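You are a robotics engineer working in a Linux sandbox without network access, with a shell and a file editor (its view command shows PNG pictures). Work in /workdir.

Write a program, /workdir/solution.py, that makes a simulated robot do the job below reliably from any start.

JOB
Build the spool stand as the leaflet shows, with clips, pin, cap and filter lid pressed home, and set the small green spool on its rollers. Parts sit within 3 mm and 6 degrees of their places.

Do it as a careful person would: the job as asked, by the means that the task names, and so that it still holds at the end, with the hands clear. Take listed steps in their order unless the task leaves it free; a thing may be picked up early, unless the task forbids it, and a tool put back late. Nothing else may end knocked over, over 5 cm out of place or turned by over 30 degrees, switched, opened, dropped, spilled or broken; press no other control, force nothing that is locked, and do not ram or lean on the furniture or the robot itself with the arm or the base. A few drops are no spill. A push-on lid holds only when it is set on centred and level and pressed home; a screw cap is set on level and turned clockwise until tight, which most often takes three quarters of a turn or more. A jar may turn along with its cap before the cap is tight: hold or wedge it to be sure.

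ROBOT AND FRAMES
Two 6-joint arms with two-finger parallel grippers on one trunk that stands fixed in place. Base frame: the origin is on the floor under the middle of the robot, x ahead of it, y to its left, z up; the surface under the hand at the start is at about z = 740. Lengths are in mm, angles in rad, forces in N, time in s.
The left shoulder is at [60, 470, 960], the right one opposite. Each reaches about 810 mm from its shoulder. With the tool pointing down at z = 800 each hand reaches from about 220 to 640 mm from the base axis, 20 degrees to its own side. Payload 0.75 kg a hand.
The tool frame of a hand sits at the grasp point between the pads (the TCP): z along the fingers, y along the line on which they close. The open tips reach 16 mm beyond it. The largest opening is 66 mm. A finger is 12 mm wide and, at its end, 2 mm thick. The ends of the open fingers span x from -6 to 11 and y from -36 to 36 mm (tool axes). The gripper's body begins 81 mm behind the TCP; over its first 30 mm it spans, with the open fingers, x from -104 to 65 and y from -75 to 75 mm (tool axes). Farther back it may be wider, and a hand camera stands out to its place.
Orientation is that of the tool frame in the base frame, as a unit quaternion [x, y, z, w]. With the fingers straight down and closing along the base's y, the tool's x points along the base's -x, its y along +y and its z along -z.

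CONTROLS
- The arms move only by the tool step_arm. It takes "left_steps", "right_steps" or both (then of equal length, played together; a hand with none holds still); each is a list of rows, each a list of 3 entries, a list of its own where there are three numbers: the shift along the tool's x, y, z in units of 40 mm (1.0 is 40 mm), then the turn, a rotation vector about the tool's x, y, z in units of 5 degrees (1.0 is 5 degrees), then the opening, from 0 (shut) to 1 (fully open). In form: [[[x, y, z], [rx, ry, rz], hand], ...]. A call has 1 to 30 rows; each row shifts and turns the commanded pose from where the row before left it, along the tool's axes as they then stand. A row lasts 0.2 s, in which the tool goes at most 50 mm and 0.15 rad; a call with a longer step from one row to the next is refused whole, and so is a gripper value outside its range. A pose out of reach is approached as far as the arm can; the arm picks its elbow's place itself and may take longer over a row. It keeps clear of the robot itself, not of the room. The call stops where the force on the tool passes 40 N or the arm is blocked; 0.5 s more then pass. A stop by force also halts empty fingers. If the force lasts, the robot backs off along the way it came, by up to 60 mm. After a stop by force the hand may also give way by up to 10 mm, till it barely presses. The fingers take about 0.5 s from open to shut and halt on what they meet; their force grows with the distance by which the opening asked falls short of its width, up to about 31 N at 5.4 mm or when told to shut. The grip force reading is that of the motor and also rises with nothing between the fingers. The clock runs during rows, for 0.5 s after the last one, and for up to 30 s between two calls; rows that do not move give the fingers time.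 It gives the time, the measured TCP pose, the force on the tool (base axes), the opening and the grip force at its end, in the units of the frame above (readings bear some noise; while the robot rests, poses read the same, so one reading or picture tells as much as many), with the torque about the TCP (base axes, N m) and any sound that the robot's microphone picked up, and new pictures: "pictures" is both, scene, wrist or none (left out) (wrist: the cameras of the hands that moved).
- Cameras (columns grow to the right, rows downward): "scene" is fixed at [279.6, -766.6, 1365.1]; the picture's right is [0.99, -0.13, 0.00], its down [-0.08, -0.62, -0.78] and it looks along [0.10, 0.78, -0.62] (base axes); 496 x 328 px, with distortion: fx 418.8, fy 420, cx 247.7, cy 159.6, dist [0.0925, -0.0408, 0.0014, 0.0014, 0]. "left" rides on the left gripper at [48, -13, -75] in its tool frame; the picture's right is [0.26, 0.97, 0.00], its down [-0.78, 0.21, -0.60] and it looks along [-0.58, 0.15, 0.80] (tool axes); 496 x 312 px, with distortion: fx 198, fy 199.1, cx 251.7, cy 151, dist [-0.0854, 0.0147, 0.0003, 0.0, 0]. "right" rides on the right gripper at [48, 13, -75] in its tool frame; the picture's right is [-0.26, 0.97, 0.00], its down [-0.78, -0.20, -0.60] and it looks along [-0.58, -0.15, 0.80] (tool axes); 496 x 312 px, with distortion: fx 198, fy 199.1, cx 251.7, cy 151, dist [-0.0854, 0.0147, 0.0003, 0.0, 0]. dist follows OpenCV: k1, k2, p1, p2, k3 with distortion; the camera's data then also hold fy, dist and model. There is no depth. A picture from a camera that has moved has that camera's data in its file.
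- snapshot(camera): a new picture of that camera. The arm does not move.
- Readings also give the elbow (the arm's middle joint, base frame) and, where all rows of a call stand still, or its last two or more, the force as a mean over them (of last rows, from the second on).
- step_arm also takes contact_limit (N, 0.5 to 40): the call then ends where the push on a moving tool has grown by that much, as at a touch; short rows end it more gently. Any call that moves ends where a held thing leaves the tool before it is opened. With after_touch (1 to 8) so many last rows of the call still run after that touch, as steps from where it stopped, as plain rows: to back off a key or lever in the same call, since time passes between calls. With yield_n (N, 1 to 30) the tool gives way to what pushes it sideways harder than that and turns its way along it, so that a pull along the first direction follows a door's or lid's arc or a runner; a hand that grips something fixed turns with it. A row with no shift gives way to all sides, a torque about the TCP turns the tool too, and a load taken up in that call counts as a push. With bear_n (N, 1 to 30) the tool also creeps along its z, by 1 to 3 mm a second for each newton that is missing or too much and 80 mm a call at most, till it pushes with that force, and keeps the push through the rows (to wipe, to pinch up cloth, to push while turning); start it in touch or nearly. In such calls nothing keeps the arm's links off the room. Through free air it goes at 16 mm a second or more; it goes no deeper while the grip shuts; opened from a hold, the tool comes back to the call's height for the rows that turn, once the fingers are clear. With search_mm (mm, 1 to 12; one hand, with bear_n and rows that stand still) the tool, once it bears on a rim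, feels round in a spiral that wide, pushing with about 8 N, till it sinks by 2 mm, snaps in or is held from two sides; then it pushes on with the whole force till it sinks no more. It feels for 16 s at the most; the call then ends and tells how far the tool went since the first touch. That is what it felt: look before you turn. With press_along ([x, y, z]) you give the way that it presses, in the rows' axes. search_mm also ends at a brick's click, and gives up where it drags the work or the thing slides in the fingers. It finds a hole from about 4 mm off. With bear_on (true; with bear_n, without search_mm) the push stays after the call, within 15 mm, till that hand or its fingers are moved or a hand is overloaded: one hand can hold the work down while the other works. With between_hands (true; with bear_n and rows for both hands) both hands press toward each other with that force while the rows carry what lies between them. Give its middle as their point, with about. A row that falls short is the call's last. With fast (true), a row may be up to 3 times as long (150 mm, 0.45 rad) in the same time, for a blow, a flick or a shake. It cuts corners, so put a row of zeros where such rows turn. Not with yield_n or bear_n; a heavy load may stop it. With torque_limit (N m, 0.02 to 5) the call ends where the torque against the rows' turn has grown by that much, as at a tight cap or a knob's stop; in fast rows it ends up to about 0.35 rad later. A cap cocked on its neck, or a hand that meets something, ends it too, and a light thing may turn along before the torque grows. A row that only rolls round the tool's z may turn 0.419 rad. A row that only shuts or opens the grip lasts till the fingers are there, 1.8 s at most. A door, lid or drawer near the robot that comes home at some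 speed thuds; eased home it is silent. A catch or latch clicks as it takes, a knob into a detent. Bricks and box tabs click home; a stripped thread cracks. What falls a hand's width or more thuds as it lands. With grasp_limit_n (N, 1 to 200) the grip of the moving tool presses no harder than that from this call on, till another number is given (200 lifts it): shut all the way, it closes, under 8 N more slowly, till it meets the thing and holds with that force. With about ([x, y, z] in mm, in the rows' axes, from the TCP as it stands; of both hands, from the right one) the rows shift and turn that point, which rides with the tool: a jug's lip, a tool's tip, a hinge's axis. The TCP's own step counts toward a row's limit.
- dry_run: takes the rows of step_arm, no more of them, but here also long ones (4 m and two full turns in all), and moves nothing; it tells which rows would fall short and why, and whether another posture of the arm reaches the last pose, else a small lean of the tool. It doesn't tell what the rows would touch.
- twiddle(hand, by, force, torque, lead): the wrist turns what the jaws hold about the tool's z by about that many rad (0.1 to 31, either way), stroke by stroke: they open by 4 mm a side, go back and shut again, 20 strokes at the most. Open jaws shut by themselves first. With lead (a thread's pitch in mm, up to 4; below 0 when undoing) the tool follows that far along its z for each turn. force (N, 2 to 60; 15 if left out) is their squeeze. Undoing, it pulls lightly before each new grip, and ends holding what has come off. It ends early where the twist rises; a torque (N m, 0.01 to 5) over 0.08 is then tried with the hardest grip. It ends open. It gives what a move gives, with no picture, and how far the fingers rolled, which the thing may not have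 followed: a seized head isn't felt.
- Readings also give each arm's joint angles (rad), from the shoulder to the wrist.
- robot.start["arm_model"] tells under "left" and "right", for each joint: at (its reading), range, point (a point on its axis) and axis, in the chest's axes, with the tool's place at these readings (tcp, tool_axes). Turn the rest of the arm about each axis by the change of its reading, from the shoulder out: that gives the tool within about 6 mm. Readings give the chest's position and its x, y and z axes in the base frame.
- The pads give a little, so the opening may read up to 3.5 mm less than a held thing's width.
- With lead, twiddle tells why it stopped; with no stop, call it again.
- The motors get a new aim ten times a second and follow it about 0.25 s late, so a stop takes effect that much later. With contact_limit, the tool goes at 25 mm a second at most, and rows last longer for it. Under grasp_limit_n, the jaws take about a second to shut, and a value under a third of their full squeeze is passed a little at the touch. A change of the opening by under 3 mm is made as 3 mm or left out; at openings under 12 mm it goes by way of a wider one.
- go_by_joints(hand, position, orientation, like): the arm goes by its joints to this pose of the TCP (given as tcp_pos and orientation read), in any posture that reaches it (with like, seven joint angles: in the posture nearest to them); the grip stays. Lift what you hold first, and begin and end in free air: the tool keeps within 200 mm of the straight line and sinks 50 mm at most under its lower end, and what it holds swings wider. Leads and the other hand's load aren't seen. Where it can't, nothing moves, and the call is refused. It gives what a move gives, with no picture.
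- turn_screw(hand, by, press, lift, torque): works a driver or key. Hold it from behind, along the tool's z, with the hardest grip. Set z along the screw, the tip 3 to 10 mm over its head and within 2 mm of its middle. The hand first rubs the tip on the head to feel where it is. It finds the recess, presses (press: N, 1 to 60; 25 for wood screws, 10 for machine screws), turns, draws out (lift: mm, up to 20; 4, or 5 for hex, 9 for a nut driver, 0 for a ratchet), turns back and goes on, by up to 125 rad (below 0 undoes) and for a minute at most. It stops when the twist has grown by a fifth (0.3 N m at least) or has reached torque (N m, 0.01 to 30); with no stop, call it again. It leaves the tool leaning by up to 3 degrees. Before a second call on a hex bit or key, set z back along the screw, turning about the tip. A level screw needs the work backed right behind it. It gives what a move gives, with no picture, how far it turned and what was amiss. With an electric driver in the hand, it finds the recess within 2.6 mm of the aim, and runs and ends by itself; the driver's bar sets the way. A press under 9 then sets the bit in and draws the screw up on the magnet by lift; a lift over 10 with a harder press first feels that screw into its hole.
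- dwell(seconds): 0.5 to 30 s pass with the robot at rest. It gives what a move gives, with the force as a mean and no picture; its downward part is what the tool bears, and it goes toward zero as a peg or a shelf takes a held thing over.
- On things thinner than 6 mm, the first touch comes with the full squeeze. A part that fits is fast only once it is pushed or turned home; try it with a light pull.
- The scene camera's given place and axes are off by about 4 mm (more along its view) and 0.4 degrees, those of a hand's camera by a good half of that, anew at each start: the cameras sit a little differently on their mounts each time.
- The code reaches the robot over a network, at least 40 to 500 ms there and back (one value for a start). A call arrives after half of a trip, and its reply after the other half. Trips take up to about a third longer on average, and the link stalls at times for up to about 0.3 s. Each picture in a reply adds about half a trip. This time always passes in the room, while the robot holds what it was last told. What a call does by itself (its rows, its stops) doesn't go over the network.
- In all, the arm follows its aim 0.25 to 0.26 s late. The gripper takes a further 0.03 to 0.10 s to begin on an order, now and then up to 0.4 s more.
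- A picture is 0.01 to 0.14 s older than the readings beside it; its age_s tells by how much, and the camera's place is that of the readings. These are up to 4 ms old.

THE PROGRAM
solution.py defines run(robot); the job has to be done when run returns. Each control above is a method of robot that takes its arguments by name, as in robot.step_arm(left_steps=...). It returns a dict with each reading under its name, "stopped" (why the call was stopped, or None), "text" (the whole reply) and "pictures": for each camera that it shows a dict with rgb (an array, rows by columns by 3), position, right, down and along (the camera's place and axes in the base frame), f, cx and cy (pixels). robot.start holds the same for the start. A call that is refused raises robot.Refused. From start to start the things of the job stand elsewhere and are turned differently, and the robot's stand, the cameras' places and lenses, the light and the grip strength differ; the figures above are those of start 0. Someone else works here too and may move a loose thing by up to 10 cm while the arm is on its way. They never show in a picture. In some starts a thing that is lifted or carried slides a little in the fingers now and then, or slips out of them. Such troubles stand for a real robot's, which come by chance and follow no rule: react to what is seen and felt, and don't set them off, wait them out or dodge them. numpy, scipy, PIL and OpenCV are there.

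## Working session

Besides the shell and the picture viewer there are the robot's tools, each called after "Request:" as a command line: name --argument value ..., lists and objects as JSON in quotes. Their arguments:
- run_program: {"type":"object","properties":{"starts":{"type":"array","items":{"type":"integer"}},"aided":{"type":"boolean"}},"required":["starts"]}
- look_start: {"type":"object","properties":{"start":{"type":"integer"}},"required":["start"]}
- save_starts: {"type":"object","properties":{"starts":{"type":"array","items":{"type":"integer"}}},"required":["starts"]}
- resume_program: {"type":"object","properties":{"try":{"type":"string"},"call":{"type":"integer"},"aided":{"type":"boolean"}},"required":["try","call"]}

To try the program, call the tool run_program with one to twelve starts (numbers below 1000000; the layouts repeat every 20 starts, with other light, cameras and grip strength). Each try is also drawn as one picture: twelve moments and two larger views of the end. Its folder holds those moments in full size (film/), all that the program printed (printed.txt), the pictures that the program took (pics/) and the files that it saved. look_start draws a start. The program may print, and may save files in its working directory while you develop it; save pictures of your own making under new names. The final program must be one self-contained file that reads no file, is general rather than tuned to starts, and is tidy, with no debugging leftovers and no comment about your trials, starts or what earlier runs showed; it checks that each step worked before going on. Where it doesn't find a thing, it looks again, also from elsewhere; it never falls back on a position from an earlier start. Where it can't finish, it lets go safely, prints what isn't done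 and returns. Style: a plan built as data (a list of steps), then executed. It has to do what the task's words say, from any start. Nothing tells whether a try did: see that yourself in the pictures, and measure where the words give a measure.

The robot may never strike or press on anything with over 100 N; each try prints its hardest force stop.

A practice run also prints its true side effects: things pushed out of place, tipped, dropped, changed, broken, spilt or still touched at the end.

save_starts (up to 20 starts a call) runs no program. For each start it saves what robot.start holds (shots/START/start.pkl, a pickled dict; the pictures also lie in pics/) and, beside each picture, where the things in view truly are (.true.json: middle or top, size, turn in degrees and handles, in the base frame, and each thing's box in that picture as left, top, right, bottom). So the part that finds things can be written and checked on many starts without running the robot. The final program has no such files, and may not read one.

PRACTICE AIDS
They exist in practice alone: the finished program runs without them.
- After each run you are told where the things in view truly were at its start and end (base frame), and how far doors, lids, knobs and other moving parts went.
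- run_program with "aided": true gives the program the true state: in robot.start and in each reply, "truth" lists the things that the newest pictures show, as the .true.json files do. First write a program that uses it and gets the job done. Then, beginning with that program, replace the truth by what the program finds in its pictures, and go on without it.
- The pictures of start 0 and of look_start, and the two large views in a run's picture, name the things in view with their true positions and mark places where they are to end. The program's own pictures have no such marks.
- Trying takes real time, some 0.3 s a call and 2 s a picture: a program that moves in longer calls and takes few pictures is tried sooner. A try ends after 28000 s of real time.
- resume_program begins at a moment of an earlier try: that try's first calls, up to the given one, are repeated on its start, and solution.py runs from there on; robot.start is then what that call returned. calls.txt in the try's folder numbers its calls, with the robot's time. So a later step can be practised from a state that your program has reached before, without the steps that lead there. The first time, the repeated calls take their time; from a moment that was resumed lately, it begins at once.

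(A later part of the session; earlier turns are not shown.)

```bash
cd /workdir && cat src/h_hand.py src/i_sight.py
```

```text
# ---------------------------------------------------------------- hands

FULL_OPENING = 66.0
OFFSET_SIGMA = np.array([0.8, 0.8, 0.8, 2.5, 2.5, 3.0]) * DEG
SLACK_SIGMA = np.array([0.6, 0.8, 0.8, 2.5, 2.5, 2.5]) * 1e-3
DRAG = np.array([[0, -16, -4, 0, -2, -2], [4, 12.5, 6.5, 0, 0, 3]]).T * 1e-3
STIFFNESS = np.array([70, 280, 280, 33, 110, 15]) * 1e3
DRAG_NOISE = np.array([1.0, 2.0, 3.0, 3.0, 4.0, 3.0]) * 1e-3


class Hand:
    """One arm: its readings, its estimated true pose, and moves that allow for the joints' friction."""
    carrier = None

    def __init__(self, robot, side, belief):
        self.robot, self.side, self.belief = robot, side, belief
        self.offsets, self.slack = Angles(np.zeros(6)), Angles(np.zeros(6))
        belief.reset(self.offsets, OFFSET_SIGMA)
        belief.reset(self.slack, SLACK_SIGMA)
        self.joints, self.mount, self.cast_colour = None, None, None
        self.fingers = [Body((name, side), np.eye(4), self) for name in ("tip", "blade") for side in (1, -1)]
        self.snapped = self.lost = False
        self.take(robot.start)
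        self.command, self.grip, self.adrift = self.reading, FULL_OPENING, True
        self.drag, self.drag_cov = DRAG.copy(), np.tile(np.diag([4e-3, 1e-3]) ** 2, (6, 1, 1))
        self.mount = inverse(self.reading) @ self.view.reported
        self.cast_colour = self.view.cast_colour
        self.camera = Body(None, self.mount, self)
        belief.reset(self.camera, spread(3.0, 0.35))

    @property
    def pose(self):
        return tool_pose(self.side, self.joints + self.offsets.value + self.slack.value)

    @property
    def position(self):
        return self.pose[:3, 3]

    def twists(self):
        twists = joint_twists(self.side, self.joints + self.offsets.value)
        return [(self.offsets, twists), (self.slack, twists)]

    def take(self, reply):
        """Takes in the readings and the picture of a reply."""
        self.reply, self.view = reply, None
        self.snapped |= "snap" in reply.get("text", "").partition("heard:")[2].partition("\n")[0]
        self.lost |= "left the tool" in reply.get("text", "")
        self.opening, self.squeeze = reply[self.side + "_opening"], reply[self.side + "_finger_force"]
        self.force = np.array(reply.get(self.side + "_mean force", reply[self.side + "_contact_force"]))  # dev
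        for finger in self.fingers:
            finger.value = shift(y=finger.kind[1] * self.opening / 2)
        turn = Rotation.from_quat(reply[self.side + "_orientation"]).as_matrix()
        if self.side in (reply.get("pictures") or {}):
            self.view = View(reply["pictures"][self.side], self.cast_colour)
            if self.mount is not None:
                turn = (self.view.reported @ inverse(self.mount))[:3, :3]
        self.reading = pose(reply[self.side + "_tcp_pos"], turn)
        before, self.joints = self.joints, joints_for(self.side, self.reading)
        if before is not None:
            kept = np.exp(-np.linalg.norm(self.joints - before) / 0.25)
            self.slack.value = self.slack.value * kept
            self.belief.fade(self.slack, kept)
            self.belief.doubt(self.slack, SLACK_SIGMA * np.sqrt(1 - kept ** 2))
        return reply

    def aim(self, goal):
        """The joint readings at which the tool truly has this pose."""
        return joints_for(self.side, goal) - self.offsets.value - self.slack.value

    def send(self, commands, look=False, **options):
        """Plays commanded poses as rows, one pose each."""
        for first in range(0, len(commands), 30):
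            rows, played = [], [self.command] + commands[first:first + 30]
            for last, command in zip(played, played[1:]):
                step = inverse(last) @ command
                rows.append([list(step[:3, 3] / 40), list(rotvec(step) / DEG / 5), self.grip / FULL_OPENING])
            pictures = {"pictures": "wrist"} if look and first + 30 >= len(commands) else {}
            reply = self.take(self.robot.step_arm(**{self.side + "_steps": rows}, **pictures, **options))
            self.command = played[-1]
            if reply["stopped"] or "out of reach" in reply["text"]:
                self.command = min((nudge(a, gap(a, b) * t) for a, b in zip(played, played[1:])
                                    for t in np.linspace(0, 1, 21)),
                                   key=lambda T: np.linalg.norm(T[:3, 3] - self.reading[:3, 3]))
                if "measured one" in reply["text"]:
                    self.command = self.resting_command()
                self.drag_cov[:, 0, 0] += 5e-3 ** 2
                self.adrift = True
                return False
        return True

    def resting_command(self):
        """The command under which the arm, on its way down, would come to rest where it is."""
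        return tool_pose(self.side, self.joints + self.drag @ (1, 0) + self.drag[:, 1] * (0, 0.7, 0.7, 0, 0, 0))

    def path(self, start, goal, speed):
        """Poses that take the wrist straight to a goal, rolling the way round that it allows."""
        a, b = joints_for(self.side, start), joints_for(self.side, goal)
        roll = (b[0] - a[0]) - (b[5] - a[5]) - (b[3] * np.cos(b[4]) - a[3] * np.cos(a[4]))
        roll += wrap(heading(goal) - heading(start) - roll)
        start, goal = start @ shift(z=-HAND_LENGTH), goal @ shift(z=-HAND_LENGTH)
        step = gap(start, pose(goal[:3, 3], (spin(Z, -roll) @ goal)[:3, :3]))
        count = int(max(np.linalg.norm(step[:3]), 300 * np.hypot(roll, np.linalg.norm(step[3:]))) / (0.2 * speed)) + 1
        return [nudge(nudge(start, step * t), np.r_[0, 0, 0, 0, 0, roll * t]) @ shift(z=HAND_LENGTH)
                for t in np.arange(1, count + 1) / count]

    def go(self, *goals, speed=150.0, look=False, free=True, push=0.0, **options):
        """Moves through true tool poses, leading each joint by as much as its friction holds it back."""
        start, joints, commands, way = self.pose, self.joints, [], np.zeros(6)
        give = np.r_[-Z, np.cross(self.position, -Z)] @ joint_twists(self.side, joints) * push / STIFFNESS
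        for goal in goals:
            for T in self.path(start, goal, speed):
                aim = self.aim(T)
                way, joints = np.clip(0.5 * way + (aim - joints) / 1e-3, -1, 1), aim
                way[0] /= 1 + min(4, ((aim[0] - self.joints[0]) / 0.03) ** 2)
                commands += self.bridge(commands[-1] if commands else self.command,
                                        tool_pose(self.side, aim + give + self.drag[:, 0] + way * self.drag[:, 1]))
            start = goal
        before = self.joints
        arrived = self.send(commands + commands[-1:], look, **options)
        if arrived and free and not push:
            self.learn_drag(way, np.abs(self.joints - before).max())
        return arrived

    @staticmethod
    def bridge(last, command):
        """The command, in as many rows as its distance from the last one asks for."""
        step = gap(last, command)
        count = int(max(np.linalg.norm(step[:3]) / 48, np.linalg.norm(step[3:]) / 0.145)) + 1
        return [nudge(last, step * (k + 1) / count) for k in range(count)]

    def learn_drag(self, way, travel):
        """Updates each joint's sag and friction from how far it came to rest behind its command."""
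        behind = joints_for(self.side, self.command) - self.joints
        for drag, cov, lag, sign, noise in zip(self.drag, self.drag_cov, behind, way, DRAG_NOISE):
            cov += np.diag([(0.015 * travel) ** 2 + (0.6 * noise) ** 2, (0.001 * travel) ** 2])
            slope = np.array([1.0, sign])
            gain = cov @ slope / (slope @ cov @ slope + noise ** 2)
            drag += gain * (lag - slope @ drag)
            cov -= np.outer(gain, slope @ cov)

    def settle(self, goal, within, tries=4, look=False):
        """Goes to a pose and corrects until the readings put the tool near enough to it."""
        for _ in range(tries):
            self.go(goal, speed=80.0)
            if (np.abs(gap(self.pose, goal)[:3]) < within).all():
                break
        if look:
            self.snapshot()

    def feel_round(self, width):
        """Bears lightly straight down and spirals till what the hand holds sinks in."""
        self.send([self.command] * 2, bear_n=3, search_mm=width, press_along=list(-self.pose[2, :3]))
        self.command, self.adrift = self.resting_command(), True

    def resync(self):
        """In free air: makes the robot's commanded pose a known one again."""
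        if not self.adrift:
            return
        with suppress(self.robot.Refused):
            self.take(self.robot.go_by_joints(hand=self.side, position=list(self.command[:3, 3]),
                                              orientation=list(Rotation.from_matrix(self.command[:3, :3]).as_quat())))
            self.adrift = False

    def snapshot(self):
        self.send([self.command], look=True)

    def set_grip(self, opening, look=False):
        self.grip = float(np.clip(opening, 0, FULL_OPENING))
        if not opening:
            self.snapped = self.lost = False
        if not self.send([self.command] * 3, look):
            self.send([self.command] * 3, look)


# ---------------------------------------------------------------- seeing

RESTING = spread((25, 25, 0.3), (0.2, 0.2, 10))
SHOVED = spread((25, 25, 0), (0, 0, 10))
PINCH = np.array([5.4, 0.0, 7.0])
SLIPS = [(0.6, 0)] + [(1, way * swing) for swing in (10, 20, 32, 45) for way in (1, -1)] + [(3, 0), (10, 0)]
LEANS = [np.array([np.cos(a), np.sin(a), 0]) * lean * DEG for lean in (10, 20) for a in np.arange(10) * 36 * DEG]
LEAST_AGREEMENT = {"base": 0.8, "holder": 0.6, "pin": 0.6}
LEAST_MERIT = {"holder": 0.3}
FARTHEST_MOVE = 160.0
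WORK_ZONE = np.array([[230, -620], [680, 680]])


class Sight:
    """Finds things in the hands' pictures, and refines their poses together with the arms' calibration."""

    def __init__(self, belief, hands):
        self.belief, self.vacated = belief, []
        self.fingers = [finger for hand in hands for finger in hand.fingers]
        self.worth = 0  # dev

    @property
    def bodies(self):
        return [member for member in self.belief.members if isinstance(member, Body) and member.kind]

    def of_kind(self, kind):
        return [body for body in self.bodies if body.kind == kind]

    def placed(self, hand, first):
        """All shapes in the camera's frame, that of the given body first."""
        to_camera = inverse(hand.camera.pose)
        others = [body for body in self.bodies + self.fingers if body is not first]
        return [(body.shape, to_camera @ body.pose) for body in [first] + others]

    @staticmethod
    def mask_fingers(hand, parts=(FINGER_ROOT,)):
        hand.view.hidden[:] = 0
        for tip in hand.fingers[:2]:
            for points in parts:
                corners = carry(inverse(hand.camera.value) @ tip.value, points * (1, tip.kind[1], 1))
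                hand.view.hide(corners[ConvexHull(points).simplices], 2)

    def mask_whole_fingers(self, hand):
        self.mask_fingers(hand, (FINGER_ROOT, np.vstack([FINGER_TIP, FINGER_WAIST])))

    def solve(self, hand, sightings, rounds, scale):
        """Gauss-Newton steps on what the picture shows; returns the information about all estimates."""
        for _ in range(rounds):
            matrix, pull = self.prior.copy(), -self.prior @ self.moved
            for body, edges in sightings:
                miss, slopes = edges.misses(hand.view, inverse(hand.camera.pose) @ body.pose)
                weight = edges.strength / (1 + (miss / scale) ** 2) / max(0.6, scale) ** 2
                slopes = np.c_[slopes, edges.outward]
                H, g = slopes.T @ (slopes * weight[:, None]), slopes.T @ (weight * miss)
                bloom = H[:6, 6] / (H[6, 6] + 0.35 ** -2)
                A = self.belief.slopes(hand.camera, body)
                matrix += A.T @ (H[:6, :6] - np.outer(bloom, H[6, :6])) @ A
                pull += A.T @ (g[:6] - bloom * g[6])
            step = np.linalg.solve(matrix, pull)
            self.belief.correct(step)
            self.moved += step
        return matrix

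    def fit(self, hand, patches, reach):
        """Pulls bodies onto their patches and then onto their edges; returns how well the worst one agrees."""
        self.prior, self.moved = np.linalg.inv(self.belief.cov), np.zeros(len(self.belief.cov))
        sightings = [(body, Edges(np.tile(patch.point, (2, 1)), np.eye(2), np.zeros(2), strength=np.full(2, 8.0),
                                  found=np.tile(patch.pixel, (2, 1)))) for body, patch in patches.items() if patch]
        matrix = self.solve(hand, sightings, 3, 6.0)
        for reach in [*np.geomspace(reach, 2, 1 + round(1.5 * np.log2(reach / 2))), 2]:
            sightings = []
            for body in patches:
                placed = self.placed(hand, body)
                sightings.append((body, visible_edges(hand.view, placed, 0)))
                if len(sightings[-1][1].points) < 8:
                    return 0.0
                sightings[-1][1].search(hand.view, placed[0][1], reach)
            matrix = self.solve(hand, sightings, 3, 0.22 * reach)
        cov = np.linalg.inv(matrix)
        self.belief.cov, self.sightings = (cov + cov.T) / 2, sightings
        self.surprise = self.moved @ self.prior @ self.moved
        if self.surprise > 45:
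            return 0.0
        return min(edges.agreement(hand.view, inverse(hand.camera.pose) @ body.pose) for body, edges in sightings)

    def blur(self, hand, body):
        """How uncertain the place of a body in the picture is, in pixels."""
        middle = carry(inverse(hand.camera.pose) @ body.pose, body.shape.middle)
        slopes = np.c_[np.eye(3), -skew(middle)] @ self.belief.slopes(hand.camera, body)
        across = (np.eye(3) - np.outer(unit(middle), unit(middle))) @ slopes
        return np.sqrt(np.trace(across @ self.belief.cov @ across.T)) * hand.view.focal[0] / max(middle[2], 30)

    def calibrate_camera(self, hand):
        """Places the camera on the hand by the tips of the empty fingers; tells whether they showed clearly."""
        self.mask_fingers(hand)
        saved = self.belief.save()
        patches = {tip: match_patch(hand.view, self.placed(hand, tip), 0, 16) for tip in hand.fingers[:2]}
        if all(patches.values()) and self.fit(hand, patches, 5) > 0.75:
            return True
        self.belief.restore(saved)
        return False

    def track(self, hand, body, drift=None, recalibrate=False):
        """Refines a body by the newest picture; tells whether it was seen.

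        Where that explains the picture better, the body may have drifted, or the arm's calibration be wrong.
        """
        doubts = [{}] + [{body: drift}] * (drift is not None)
        doubts += [{hand.offsets: OFFSET_SIGMA, **{b: SHOVED / 3 for b in self.bodies if b.carrier is None}}] * recalibrate
        return self.best_fit(hand, body, [(body.value, doubt) for doubt in doubts])

    def track_load(self, hand, body):
        """Tracks a held part, which may have slid or swung between the pads."""
        guesses = [(body.value, {})]
        for slide, swing in SLIPS:
            T = shift(*PINCH) @ spin(Y, swing * DEG) @ shift(*-PINCH) @ body.value
            swung = np.r_[np.cross(Y, T[:3, 3] - PINCH), Y] * 5 * DEG
            guesses.append((T, {body: np.vstack([np.diag(spread((slide, 0.1, slide), 0.3)), swung])}))
        return self.best_fit(hand, body, guesses)

    def track_seated(self, hand, body, seat, height, play):
        """Tracks a part that has been left at about this height over its seat, where it may also stand higher or lean."""
        def standing(height, lean=0 * Z):
            return nudge(seat, np.r_[height * Z, lean]), {body: play}

        upright = [standing(height), standing(height + 5), (body.value, {body: spread(3, 5)})]
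        return self.best_fit(hand, body, upright) or self.best_fit(hand, body, [standing(10, lean) for lean in LEANS])

    def best_fit(self, hand, body, guesses):
        """Fits a body from each guess (pose and doubts) in turn; a later one has to agree clearly better."""
        self.worth = 0  # dev
        if hand.view is None:
            return False
        self.mask_fingers(hand)
        saved = best = self.belief.save()
        needed, expected = LEAST_AGREEMENT.get(body.kind, 0.5), self.edge_count(hand, body)
        for body.value, doubts in guesses:
            for member, sigma in doubts.items():
                self.belief.doubt(member, sigma)
            agreement = self.follow(hand, body) * min(1.0, 1.2 * self.edge_count(hand, body) / expected)
            if agreement > needed:
                best, needed = self.belief.save(), agreement + 0.08
                self.worth = agreement  # dev
                if hand.offsets in doubts: log('recalibrated %.2f' % agreement)  # dev
            self.belief.restore(saved)
            if needed > 0.95:
                break
        self.belief.restore(best)
        body.sightings += best is not saved
        return best is not saved

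    def edge_count(self, hand, body):
        return 1 + len(visible_edges(hand.view, self.placed(hand, body), 0).points)

    def follow(self, hand, body):
        """Fits a body from where it is believed to be; the base's edges count even where shade hides its colour."""
        blur = self.blur(hand, body)
        patch = match_patch(hand.view, self.placed(hand, body), 0, min(3 * blur + 4, 60))
        if patch.overlap > 0.3 and patch.area > 25:
            return self.fit(hand, {body: patch if blur > 2.5 else None}, np.clip(2 * blur + 2, 3, patch.reach))
        return self.fit(hand, {body: None}, min(2 * blur + 3, 10)) if body.kind == "base" and patch else 0.0

    def missing(self, hand, body):
        """Whether the picture plainly shows that a body is not where it is believed to be."""
        if hand.view is None:
            return False
        self.mask_whole_fingers(hand)
        patch = match_patch(hand.view, self.placed(hand, body), 0, min(3 * self.blur(hand, body) + 4, 30))
        return patch.area > 60 and patch.share > 0.6 and patch.overlap < 0.25

    def crowded(self, body):
        """Whether a body stands where another one is, or a supposed holder where the tray has held another part."""
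        taken = [(other.position, 28 if body.kind == "holder" else 14) for other in self.bodies
                 if other is not body and other.carrier is not body] + self.vacated * (body.kind == "holder")
        return any(np.linalg.norm((place - body.position)[:2]) < radius for place, radius in taken)

    def blobs(self, hand, kind):
        """Middle, area and some rays of each blob in the picture that has this kind's colour; steel shows by shade."""
        self.mask_whole_fingers(hand)
        colour = SHAPES[kind].colour.replace("steel", "black")
        mask = np.uint8((hand.view.labels == COLOUR[colour]) & (hand.view.hidden == 0))
        _, blobs, stats, middles = cv2.connectedComponentsWithStats(
            cv2.morphologyEx(mask, cv2.MORPH_OPEN, np.ones((2 if colour == "black" else 3,) * 2)))
        for blob in 1 + np.argsort(-stats[1:, 4])[:30]:
            area = stats[blob, 4]
            yield middles[blob], area, hand.view.rays(np.argwhere(blobs == blob)[::1 + area // 100, ::-1])

    def discover(self, hand, kinds):
        """Takes in the things of these kinds, all of one colour, that show in the picture and are not known yet."""
        for pixel, area, rays in self.blobs(hand, kinds[0]):
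            to_camera = inverse(hand.camera.pose)
            if np.mean(cast([(body.shape, to_camera @ body.pose) for body in self.bodies], rays)[2] >= 0) < 0.3:
                self.locate(hand, [Body(kind, np.eye(4)) for kind in kinds], pixel, area)

    def relocate(self, hand, body):
        """Seeks a body all over the picture; tells whether it was found."""
        return any(self.locate(hand, [body], pixel, area) for pixel, area, _ in self.blobs(hand, body.kind))

    def locate(self, hand, bodies, pixel, area):
        """Places whichever of the bodies best explains a blob; tells whether any of them does."""
        saved = best = self.belief.save()
        most, before = LEAST_MERIT.get(bodies[0].kind, 0.5), bodies[0].position
        for body in bodies:
            for body.value, patch in self.guesses(hand, body, pixel, area):
                self.belief.reset(body, RESTING)
                agreement = self.fit(hand, {body: patch}, patch.reach)
                patch = match_patch(hand.view, self.placed(hand, body), 0, 1)
                if (agreement > LEAST_AGREEMENT.get(body.kind, 0.5) and agreement * patch.overlap > most
                        and patch.share > 0.5 and not self.crowded(body)
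                        and not (body.sightings and np.linalg.norm(body.position - before) > FARTHEST_MOVE)):
                    most, best = agreement * patch.overlap, self.belief.save()
                    found = body.kind, body.position, '%.2f %.2f' % (agreement, patch.overlap)  # dev
                self.belief.restore(saved)
        self.belief.restore(best)
        if best is not saved: log('found', *found)  # dev
        return best is not saved

    def guesses(self, hand, body, pixel, area):
        """The likeliest poses in which a body, standing as it should, could make a blob of colour."""
        kind, shape, view, camera = body.kind, body.shape, hand.view, hand.camera.pose
        height = REST_HEIGHT.get(kind, TRAY_Z)
        ray = camera[:3, :3] @ view.rays(pixel)
        distance = (height + shape.solids[0].at[2, 3] - camera[2, 3]) / min(ray[2], -1e-3)
        x, y, _ = camera[:3, 3] + ray * distance
        radius = shape.radius * view.focal[0] / distance
        in_zone = (WORK_ZONE[0] < (x, y)).all() and ((x, y) < WORK_ZONE[1]).all()
        if not (in_zone and 0.03 < area / radius ** 2 < 8 and distance < (600 if kind == "base" else 380)):
            return []
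        if kind == "holder":
            ring = pixel + 1.1 * radius * np.array([[np.cos(a), np.sin(a)] for a in np.arange(40) * 9 * DEG])
            disc = view.read(view.labels, pixel + np.linspace(0, 1.1, 12)[:, None, None] * (ring - pixel))
            if (np.mean(view.shows(ring) & (view.read(view.labels, ring) == COLOUR["grey"])) < 0.7
                    or np.mean(disc > COLOUR["wood"]) > 0.02):
                return []
        guesses = []
        for yaw in range(0, SYMMETRY.get(kind, 1), 30 if kind == "clip" else 15):
            body.value = flat(x, y, height, yaw * DEG)
            guesses.append((body.value, match_patch(view, self.placed(hand, body), 0, 4 + 0.5 * radius)))
        guesses.sort(key=lambda guess: -guess[1].overlap)
        return [guess for guess in guesses[:4 if kind == "base" else 2] if guess[1].overlap > 0.3]
```

```bash
cd /workdir && cat src/j_ground.py src/k_plan.py src/l_shop.py
```

```text
# ---------------------------------------------------------------- room on the table

CELL, MAP_CORNER, MAP_SIZE = 4.0, np.array([140.0, -340.0]), (150, 190)
BASE_RIM = np.array([[x, y] for x in np.linspace(-114, 114, 13) for y in both(50)]
                    + [[x, y] for x in both(122.5) for y in np.linspace(-42, 42, 5)])


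def spots(places, points):
    """Where points of the base come to lie for each of its places (x, y, yaw)."""
    turned = np.exp(1j * places[..., 2:]) * (points[:, 0] + 1j * points[:, 1])
    return places[..., None, :2] + np.stack([turned.real, turned.imag], -1)


class Ground:
    """A map of the bare table, over which the base can slide."""

    def __init__(self):
        self.shots, self.room = [], None

    def add(self, hand, base):
        self.shots.append((hand, hand.joints, hand.view, hand.view.hidden.copy(), base and base.pose))

    def draw(self):
        """Works out, for each cell, how far it is to anything that is not bare table."""
        cells = np.c_[np.indices(MAP_SIZE).reshape(2, -1).T * CELL + MAP_CORNER, np.full(np.prod(MAP_SIZE), TABLE_Z)]
        bare = np.zeros(len(cells), bool)
        for hand, joints, view, hidden, base in self.shots:
            seen = carry(inverse(tool_pose(hand.side, joints + hand.offsets.value) @ hand.camera.value), cells)
            pixels = view.project(seen)
            near = (seen[:, 2] > 20) & (np.linalg.norm(seen, axis=1) < 480)
            bare |= near & view.shows(pixels) & (view.read(view.labels * (1 - hidden), pixels) == COLOUR["wood"])
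            if base is not None:
                bare |= (np.abs(carry(inverse(base), cells)[:, :2]) < (126, 54)).all(1)
        self.room = CELL * (ndimage.distance_transform_edt(ndimage.binary_closing(bare.reshape(MAP_SIZE), iterations=2))
                            - 0.5)

    def room_at(self, points):
        return ndimage.map_coordinates(self.room, np.moveaxis((points - MAP_CORNER) / CELL, -1, 0), order=1)

    def route(self, start, drawback):
        """Places (x, y, yaw) along which the base slides to where the drawback is least."""
        strides, counts = np.array([8, 8, 5 * DEG]), np.array([26, 26, 56])
        places = start + strides * (np.moveaxis(np.indices(2 * counts + 1), 0, -1) - counts)
        middle = self.room_at(places[..., :2]) > 40
        room = np.full(middle.shape, -1.0)
        room[middle] = self.room_at(spots(places[middle], BASE_RIM)).min(-1)
        away = np.abs((places - start) / strides).max(-1)
        open_ = room > np.where(away < 4, min(room[tuple(counts)] - 1, 4), 4)
        toll = 1 + np.clip(16 - room, 0, None) ** 2 / 20 + np.clip(places[..., 0] - 380, 0, None) / 60
        index = np.arange(room.size).reshape(room.shape)
        ends = np.hstack([np.stack([np.delete(index, k, axis).ravel() for k in (0, -1)]) for axis in range(3)])
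        ends = ends[:, open_.ravel()[ends].all(0)]
        cost, before = dijkstra(sparse.csr_matrix((toll.ravel()[ends].mean(0), ends), (room.size,) * 2), False,
                                index[tuple(counts)], return_predecessors=True)
        places, reached = places.reshape(-1, 3), np.flatnonzero(np.isfinite(cost))
        tight = np.clip(12 - room.ravel()[reached], 0, None)
        nodes = [reached[(drawback(places[reached]) + 0.6 * tight + 0.02 * cost[reached]).argmin()]]
        while before[nodes[-1]] >= 0:
            nodes.append(before[nodes[-1]])
        return ndimage.uniform_filter1d(np.pad(places[nodes[::-1]], ((1, 1), (0, 0)), "edge"), 3, 0, mode="nearest")


# ---------------------------------------------------------------- the plan

TIPS = np.array([5.4, 0.0, 15.3])


def hold(point, yaw, lean=0.0):
    """The tool's pose with the middle of its finger tips at a point."""
    return shift(*point) @ downward(yaw, lean) @ shift(*-TIPS)


@dataclass
class Grip:
    """A way to hold a part: its width there, how high the finger tips stay, and the tool's yaws in degrees."""
    width: float
    tips: float
    yaws: tuple = range(0, 360, 20)
    shifts: tuple = (0,)
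    price: float = 0.0

    @property
    def opening(self):
        return min(self.width + 22, FULL_OPENING)

    def fills(self, hand):
        return not hand.lost and 0.65 * self.width - 1 < hand.opening < self.width + 2.5

    def holds(self):
        """Poses of the tool in the part's frame, each with a price."""
        return [(hold((x, 0, self.tips), yaw * DEG, lean * DEG), self.price + 0.5 * abs(lean) + 0.3 * abs(x))
                for yaw in self.yaws for lean in range(-10, 41, 5) for x in self.shifts]


@dataclass
class Part:
    """A kind of part, the side on which it is laid out, and how it may be held and be rolled in its seat."""
    kind: str
    side: str
    grips: list
    rolls: tuple = (0,)
    stored_as: str = None

    @property
    def kinds(self):
        return self.kind, self.stored_as

    def seats(self, place):
        """The equivalent poses of the part in its place on the base, each with a price."""
        return [(flat(*place, yaw * DEG) @ spin(Y, roll * DEG), 0.4 * abs(roll))
                for yaw in range(0, 360, SYMMETRY.get(self.kind, 20)) for roll in self.rolls]


CHEEK = Part("cheek", "left", [Grip(7.6, 33, (0, 180), (0, -12, 12))])
ROLLER = Part("roller", "left", [Grip(22, -6, (90, 270))], rolls=range(-30, 31, 5))
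CLIP = Part("clip", "right", [Grip(14, 13.5, (0, 180)), Grip(17.6, 15, (90, 270), price=12)])
POT = Part("pot", "right", [Grip(30, 20)])
WAD = Part("wad", "right", [Grip(22, 21)])
LID = Part("lid", "right", [Grip(36, 5)])
PIN = Part("pin", "right", [Grip(8, 17)], stored_as="holder")
PULLEY = Part("pulley", "right", [Grip(32, 2.5)])
CAP = Part("cap", "right", [Grip(16, 4.5)])
SPOOL = Part("spool", "left", [Grip(45, 30, (0, 180))], rolls=range(-45, 46, 15))


@dataclass(eq=False)
class Step:
    """One part and its place on the base, with heights above that place.

    At its mouth it first meets its seat, and at fall it is let go. From tight on it has to be pressed: with up to
    press newtons while it is held, and then with up to tamp from above. With a slant (degrees), one corner goes first;
    with seek, the hand feels round that far for a narrow mouth. A seat with play has to be met within so many mm.
    """
    name: str
    part: Part
    place: tuple
    mouth: float
    tight: float = 0.0
    press: float = 0.0
    tamp: float = 0.0
    fall: float = 0.0
    slant: float = 0.0
    seek: float = 0.0
    within: float = 0.0
    rides_on: str = None

    @property
    def end(self):
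        return self.tight + self.fall


PLAN = [
    *[Step("cheek in its slot", CHEEK, (CRADLE_X, y, -14), 18.3, slant=5) for y in both(SLOT_Y)],
    *[Step("roller in its notches", ROLLER, (CRADLE_X + x, 0, 20.7), 31) for x in both(NOTCH_X)],
    *[Step("clip over an axle", CLIP, (CRADLE_X + x, y, 26), 12, tight=3, press=26, rides_on="cheek")
      for x in both(NOTCH_X) for y in both(SLOT_Y)],
    Step("filter pot in its hole", POT, (POT_X, 0, -14), 14),
    Step("wad in the pot", WAD, (POT_X, 0, -10), 30, fall=12),
    Step("lid on the pot", LID, (POT_X, 0, 14), 6, tight=0.5, press=14, tamp=32, seek=3),
    Step("pin in its hole", PIN, (PIN_X, 0, -14), 14, tight=6.5, press=14, tamp=32, seek=3),
    Step("pulley on the pin", PULLEY, (PIN_X, 0, 0), 26, fall=3, seek=3),
    Step("cap on the pin", CAP, (PIN_X, 0, 15.5), 10, tight=5, press=14, tamp=32),
    Step("spool on the rollers", SPOOL, (CRADLE_X, 0, 92.2), 6, within=1.5),
]

# Where a hand looks: x and y (toward its own side), the camera's height, and its swing in degrees.
SURVEY = [(420, 0, 300, 0), (420, 0, 220, 40), (400, 0, 200, -35),
          (430, 300, 260, 0), (460, 300, 250, 40), (430, 300, 240, -40)]
SEARCH = [(x, y, 230, swing) for swing in (15, -35) for x in (340, 490) for y in (0, 150, 300, 450)]


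# ---------------------------------------------------------------- the workshop

FAMILIES = (("cheek",), ("roller",), ("spool",), ("clip",), ("pot", "lid"), ("wad", "cap"), ("pulley",), ("holder",))
OTHER = {"left": "right", "right": "left"}
CRUISE_Z, ABOVE_ALL_Z = 950.0, 912.0
COMFORT_REACH = 585.0
NUDGED = spread((4, 4, 0), (0, 0, 4))
STRAYED = spread((4, 4, 2), (0.5, 0.5, 4))
BASE_HOLDS = [((POT_X, 32.3 * side, -11), yaw, 50.0) for side in (1, -1) for yaw in (0, np.pi)] + [
    ((94.2, 0, -11), yaw, 66.0) for yaw in both(np.pi / 2)]


class Trouble(Exception):
    """Something went wrong that a fresh attempt may mend."""


def lattice(*extents):
    return np.stack(np.meshgrid(*[np.linspace(a, b, 2 + int((b - a) / 14)) for a, b in extents]), -1).reshape(-1, 3)


GRIPPER_BODY = np.vstack([lattice((-17, 17), (-75, 75), (-100, -81)), lattice((20, 65), (-24, 24), (-90, -68)),
                          lattice((-104, 25), (-28, 28), (-140, -103))])
FINGER_SKIN = np.vstack([FINGER_TIP + t * (FINGER_WAIST - FINGER_TIP) for t in np.linspace(0, 1, 9)] + [FINGER_ROOT])


def hand_points(opening):
    return np.vstack([GRIPPER_BODY] + [(FINGER_SKIN + (0, opening / 2, 0)) * (1, side, 1) for side in (1, -1)])


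def overhang(T):
    """How far the gripper reaches past the work, toward the leaflet that leans back behind it."""
    return max(0.0, (carry(T, GRIPPER_BODY) @ (1, 0, -0.3)).max() + 0.3 * TABLE_Z - 590)


def raised(T, height):
    return shift(z=height) @ T


def lifted(side, T, height):
    """The pose at this height above another, drawn in toward the shoulder if it would be out of reach."""
    T = raised(T, max(0.0, height - T[2, 3]))
    wrist = T[:3, 3] - HAND_LENGTH * T[:3, 2] - shoulder(side)
    level = np.sqrt(max(594.0 ** 2 - wrist[2] ** 2, 0.0))
    return shift(*(wrist[:2] * min(0.0, level / np.linalg.norm(wrist[:2]) - 1))) @ T


def bearing(side, point):
    away = point - shoulder(side)
    return np.arctan2(away[1], away[0])


def viewpoint(hand, target, height, swing, least_lean=-10):
    """A tool pose whose camera looks at a point from this height, swung aside from the shoulder's line of sight."""
    for lean in np.arange(least_lean, 41, 5) * DEG:
        camera = downward(bearing(hand.side, target) + swing, lean) @ hand.camera.value
        camera[:3, 3] = target + camera[:3, 2] * height / camera[2, 2]
        if within_reach(hand.side, camera @ inverse(hand.camera.value)):
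            return camera @ inverse(hand.camera.value)
    return None


def lean_needed(side, places, point, yaws):
    """The least lean (degrees) that brings a point of the base within reach, leaning along one of these yaws."""
    away = spots(places, np.array([point]))[:, 0] - shoulder(side)[:2]
    far = np.linalg.norm(away, axis=1)
    along = far if yaws is None else np.max(
        [away[:, 0] * np.cos(places[:, 2] + yaw) + away[:, 1] * np.sin(places[:, 2] + yaw) for yaw in yaws], 0)
    room = COMFORT_REACH ** 2 - far ** 2 + along ** 2
    needed = np.where(room > 0, along - np.sqrt(np.abs(room)), HAND_LENGTH)
    return np.arcsin(np.clip(needed / HAND_LENGTH, 0, 1)) / DEG


def awkwardness(places):
    along, square = (0, np.pi), np.arange(4) * np.pi / 2
    leans = np.array([lean_needed("left", places, (CRADLE_X, y), along) for y in both(SLOT_Y)]
                     + [lean_needed("left", places, (CRADLE_X + x, 0), None) for x in both(NOTCH_X)]
                     + [lean_needed("right", places, (CRADLE_X + x, y), square) for x in both(NOTCH_X) for y in both(SLOT_Y)]
                     + [lean_needed("right", places, (x, 0), None) for x in (POT_X, PIN_X)])
    return leans.max(0) + 0.4 * leans.mean(0)


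class Shop:
    """The two hands and what they know of the table."""

    def __init__(self, robot):
        self.belief, self.ground = Belief(), Ground()
        self.hands = {side: Hand(robot, side, self.belief) for side in OTHER}
        self.sight = Sight(self.belief, self.hands.values())
        self.base, self.base_found = Body("base", flat(420, 0, DECK_Z)), False
        self.working, self.seats = None, {}
        for hand in self.hands.values():
            self.sight.calibrate_camera(hand)

    def use(self, side):
        """The hand of this side, once the other one is out of its way."""
        if self.working != side:
            self.park(self.hands[OTHER[side]])
            self.working = side
        return self.hands[side]

    def park(self, hand):
        self.travel(hand, shift(330, 0.8 * shoulder(hand.side)[1], 1000) @ downward(0), CRUISE_Z)

    def loose(self, *kinds):
        """The parts of these kinds that are not built in yet, those that were seen most often first."""
        bodies = [body for body in self.sight.bodies if body.kind in kinds and body not in self.seats]
        return sorted(bodies, key=lambda body: -body.sightings)

    def loads(self, hand):
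        return [body for body in self.sight.bodies if body.carrier is hand]

    def travel(self, hand, goal, height, look=False):
        """Goes up, across and down to a pose, at this height or as much higher as the things in the way need."""
        for height in height + np.arange(8) * 20:
            ways = [lifted(hand.side, hand.pose, height), lifted(hand.side, goal, height)]
            if min(self.clearance(hand, T, hand.grip) for T in hand.path(*ways, 130.0)) > 22:
                break
        if hand.adrift:
            hand.go(ways.pop(0), speed=200.0, free=False)
            hand.resync()
        return hand.go(*ways, goal, speed=200.0, look=look)

    def clearance(self, hand, T, opening, ignored=None):
        """How near the hand and its load come to any known thing in this pose."""
        loads = [body for body in self.loads(hand) if body is not ignored]
        points = carry(T, np.vstack([hand_points(opening)] + [
            carry(load.value, lattice(*zip(load.shape.low, load.shape.high))) for load in loads]))
        near = [body for body in self.sight.bodies if body not in loads + [ignored]
                and np.linalg.norm(body.position - T[:3, 3]) < 170 + body.shape.radius]
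        return min([solid.distance(carry(inverse(body.pose), points)).min()
                    for body in near for solid in body.shape.solids if not solid.cut] + [50.0])

    def look_at(self, hand, target, height, swing):
        """Takes a picture of a point of the table, from above the spool's height if that might stand anywhere."""
        lowest = TABLE_Z if self.sight.of_kind("spool") else ABOVE_ALL_Z
        self.use(hand.side)
        for height in height + np.arange(6) * 20:
            T = viewpoint(hand, np.array([*target, TRAY_Z]), height, swing * DEG)
            if T is not None and T[2, 3] > lowest and self.clearance(hand, T, hand.grip) > 25:
                return self.travel(hand, T, min(T[2, 3], CRUISE_Z), look=True)
        return False

    def watch(self, hand):
        """Has the other hand look along the base from a safe distance; tells whether it saw the base."""
        other, target = self.hands[OTHER[hand.side]], np.r_[hand.position[:2], DECK_Z + 40]
        near, along = KDTree(carry(hand.pose, hand_points(hand.opening))), heading(self.base.pose) - bearing(other.side, target)
        for swing in sorted(np.arange(-75, 76, 15) * DEG, key=lambda swing: abs(wrap(swing - along, np.pi))):
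            for T in filter(np.any, (viewpoint(other, target, height, swing, 15) for height in (180, 200, 220))):
                if near.query(carry(T, hand_points(FULL_OPENING)))[0].min() > 50 and not overhang(T):
                    other.grip, self.working = FULL_OPENING, None
                    self.travel(other, T, T[2, 3], look=True)
                    seen = self.sight.track(other, self.base, SHOVED) or self.sight.relocate(other, self.base)
                    log('watch', seen, '%.0f %.0f %.2f' % (swing / DEG, wrap(swing - along, np.pi) / DEG, self.sight.worth)); shot(self, other, 'watch', True)  # dev
                    return seen
        return False

    def take_stock(self, hand):
        """Brings what is known of the loose things up to date with the hand's picture."""
        if self.base_found:
            self.sight.track(hand, self.base, SHOVED, recalibrate=True)
        else:
            self.base_found = self.sight.relocate(hand, self.base)
        for body in self.sight.bodies:
            if body.carrier is None and body is not self.base and np.linalg.norm(body.position - hand.position) < 330:
                if not self.sight.track(hand, body, STRAYED) and self.sight.missing(hand, body):
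                    self.forget(body)
        for kinds in FAMILIES:
            self.sight.discover(hand, kinds)
        self.sight.mask_whole_fingers(hand)
        self.ground.add(hand, self.base if self.base_found else None)
        shot(self, hand, 'stock')  # dev

    def forget(self, body):
        log('forget', body.kind, body.position)  # dev
        self.belief.drop(body)
        self.seats.pop(body, None)

    def look_around(self, side, views, until=lambda: False):
        """Looks from one viewpoint after another, unless what is sought is known."""
        sign = 1 if side == "left" else -1
        for x, y, height, swing in views:
            if not until() and self.look_at(self.hands[side], (x, sign * y), height, sign * swing):
                self.take_stock(self.hands[side])

    def search(self, side, near, found):
        """Looks for something with this hand, around a place first, and then with the other hand."""
        for side in (side, OTHER[side]):
            x, y = near[0], near[1] * (1 if side == "left" else -1)
            views = sorted(SURVEY + SEARCH, key=lambda view: np.hypot(view[0] - x, view[1] - y))
            self.look_around(side, [(x, y, 220, swing) for swing in (0, 40, -40) if y > -120] + views, found)
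        return found()

    def find_base(self, side):
        if not self.search(side, self.base.position, lambda: self.base_found):
            raise Trouble("the base is nowhere to be seen")

    def see_base(self, hand):
        """Tracks the base in the newest picture, or else from farther off; tells whether that picture served."""
        if self.sight.track(hand, self.base, SHOVED):
            return True
        log('base unseen %.2f' % self.sight.worth); shot(self, hand, 'nobase', True)  # dev
        if not (self.loads(hand) and self.watch(hand)):
            self.base_found = False
            self.find_base(OTHER[hand.side] if self.loads(hand) else hand.side)
        return False

    def place_of_base(self):
        return np.r_[self.base.position[:2], heading(self.base.pose)]

    def best_base_hold(self, route):
        """The hand and hold that take the base farthest along its route."""
        options = []
        for side in self.hands:
            for point, yaw, opening in BASE_HOLDS:
                outer = np.array([point[:2]]) + unit(np.array([point[0] - POT_X, point[1]])) * (opening / 2 + 4)
                room = self.ground.room_at(spots(route, outer))[:, 0]
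                for lean in np.arange(-20, 31, 10) * DEG:
                    grip, count = hold(point, yaw, lean), 0
                    tools = [flat(x, y, DECK_Z, turn) @ grip for x, y, turn in route]
                    if not within_reach(side, raised(tools[0], 50)) or room[0] < 3:
                        continue
                    while (count < len(route) and within_reach(side, tools[count]) and room[count] > 1 and
                           abs(joints_for(side, tools[count])[5] - joints_for(side, tools[max(count - 1, 0)])[5]) < 1):
                        count += 1
                    options.append((count - 0.1 * abs(lean) / DEG, count, side, grip, opening))
        return max(options, key=lambda option: option[0], default=(0, 0, None, None, 0))[1:]

    def position_base(self):
        """Slides the base over the bare table to where both hands reach all its seats with ease."""
        worthwhile = 4
        for _ in range(8):
            self.find_base("right")
            self.ground.draw()
            route = self.ground.route(self.place_of_base(), awkwardness)
            now, then = awkwardness(route[[0, -1]])
            count, side, grip, opening = self.best_base_hold(route)
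            log('route', len(route), route[0] * (1, 1, 1 / DEG), route[-1] * (1, 1, 1 / DEG), '%.0f -> %.0f' % (now, then), count, side)  # dev
            if now < then + worthwhile or count < 2:
                return
            hand = self.use(side)
            if self.grasp_base(hand, grip, opening):
                self.drag_base(hand, route[:count])
                hand.set_grip(opening)
                hand.go(raised(hand.pose, 60), look=True, free=False)
                if self.see_base(hand):
                    self.take_stock(hand)
                worthwhile += 2

    def grasp_base(self, hand, grip, opening):
        """Grips the base between its pot hole and its rim, unless it has been moved meanwhile."""
        hand.grip, expected = opening, self.base.pose
        self.travel(hand, raised(expected @ grip, 50), 880.0, look=True)
        for _ in range(4):
            if not self.see_base(hand) or np.abs(gap(expected, self.base.pose) / NUDGED.clip(1e-2)).max() > 3:
                return False
            above = raised(self.base.pose @ grip, 22)
            if (np.abs(gap(hand.pose, above)[:3]) < (1.5, 1.5, 4)).all():
                break
            hand.settle(above, (1.5, 1.5, 4), look=True)
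        hand.go(self.base.pose @ grip, speed=60, free=False)
        log('base down', fmt(gap(hand.pose, self.base.pose @ grip)))  # dev
        if gap(self.base.pose @ grip, hand.pose)[2] < 5:
            hand.set_grip(0)
            if hand.opening > 25:
                return True
            hand.set_grip(opening)
        hand.go(raised(hand.pose, 40), free=False)
        return False

    def drag_base(self, hand, route):
        self.belief.doubt(self.base, spread((1.5, 1.5, 0), (0, 0, 1)))
        grip = inverse(self.base.pose) @ hand.pose
        tools = [flat(x, y, DECK_Z, turn) @ grip for x, y, turn in route]
        moving, lead = hand.go(*tools, speed=60, free=False), np.zeros(6)
        for _ in range(3):
            behind = gap(hand.pose, tools[-1]) * (1, 1, 0, 0, 0, 1)
            if moving and np.linalg.norm(behind[:2]) > 4:
                lead += 0.8 * behind
                moving = hand.go(nudge(tools[-1], lead), speed=40, free=False)
                log('slid', fmt(gap(hand.pose, tools[-1])), hand.force)  # dev
        T = hand.pose @ inverse(grip)
        log('slid', fmt(gap(T, flat(*route[-1, :2], DECK_Z, route[-1, 2]))), hand.force, notes(hand))  # dev
        self.base.value = flat(T[0, 3], T[1, 3], DECK_Z, heading(T))
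        self.belief.doubt(self.base, spread((6, 6, 0), (0, 0, 4)))
        hand.go(hand.pose, free=False)
```

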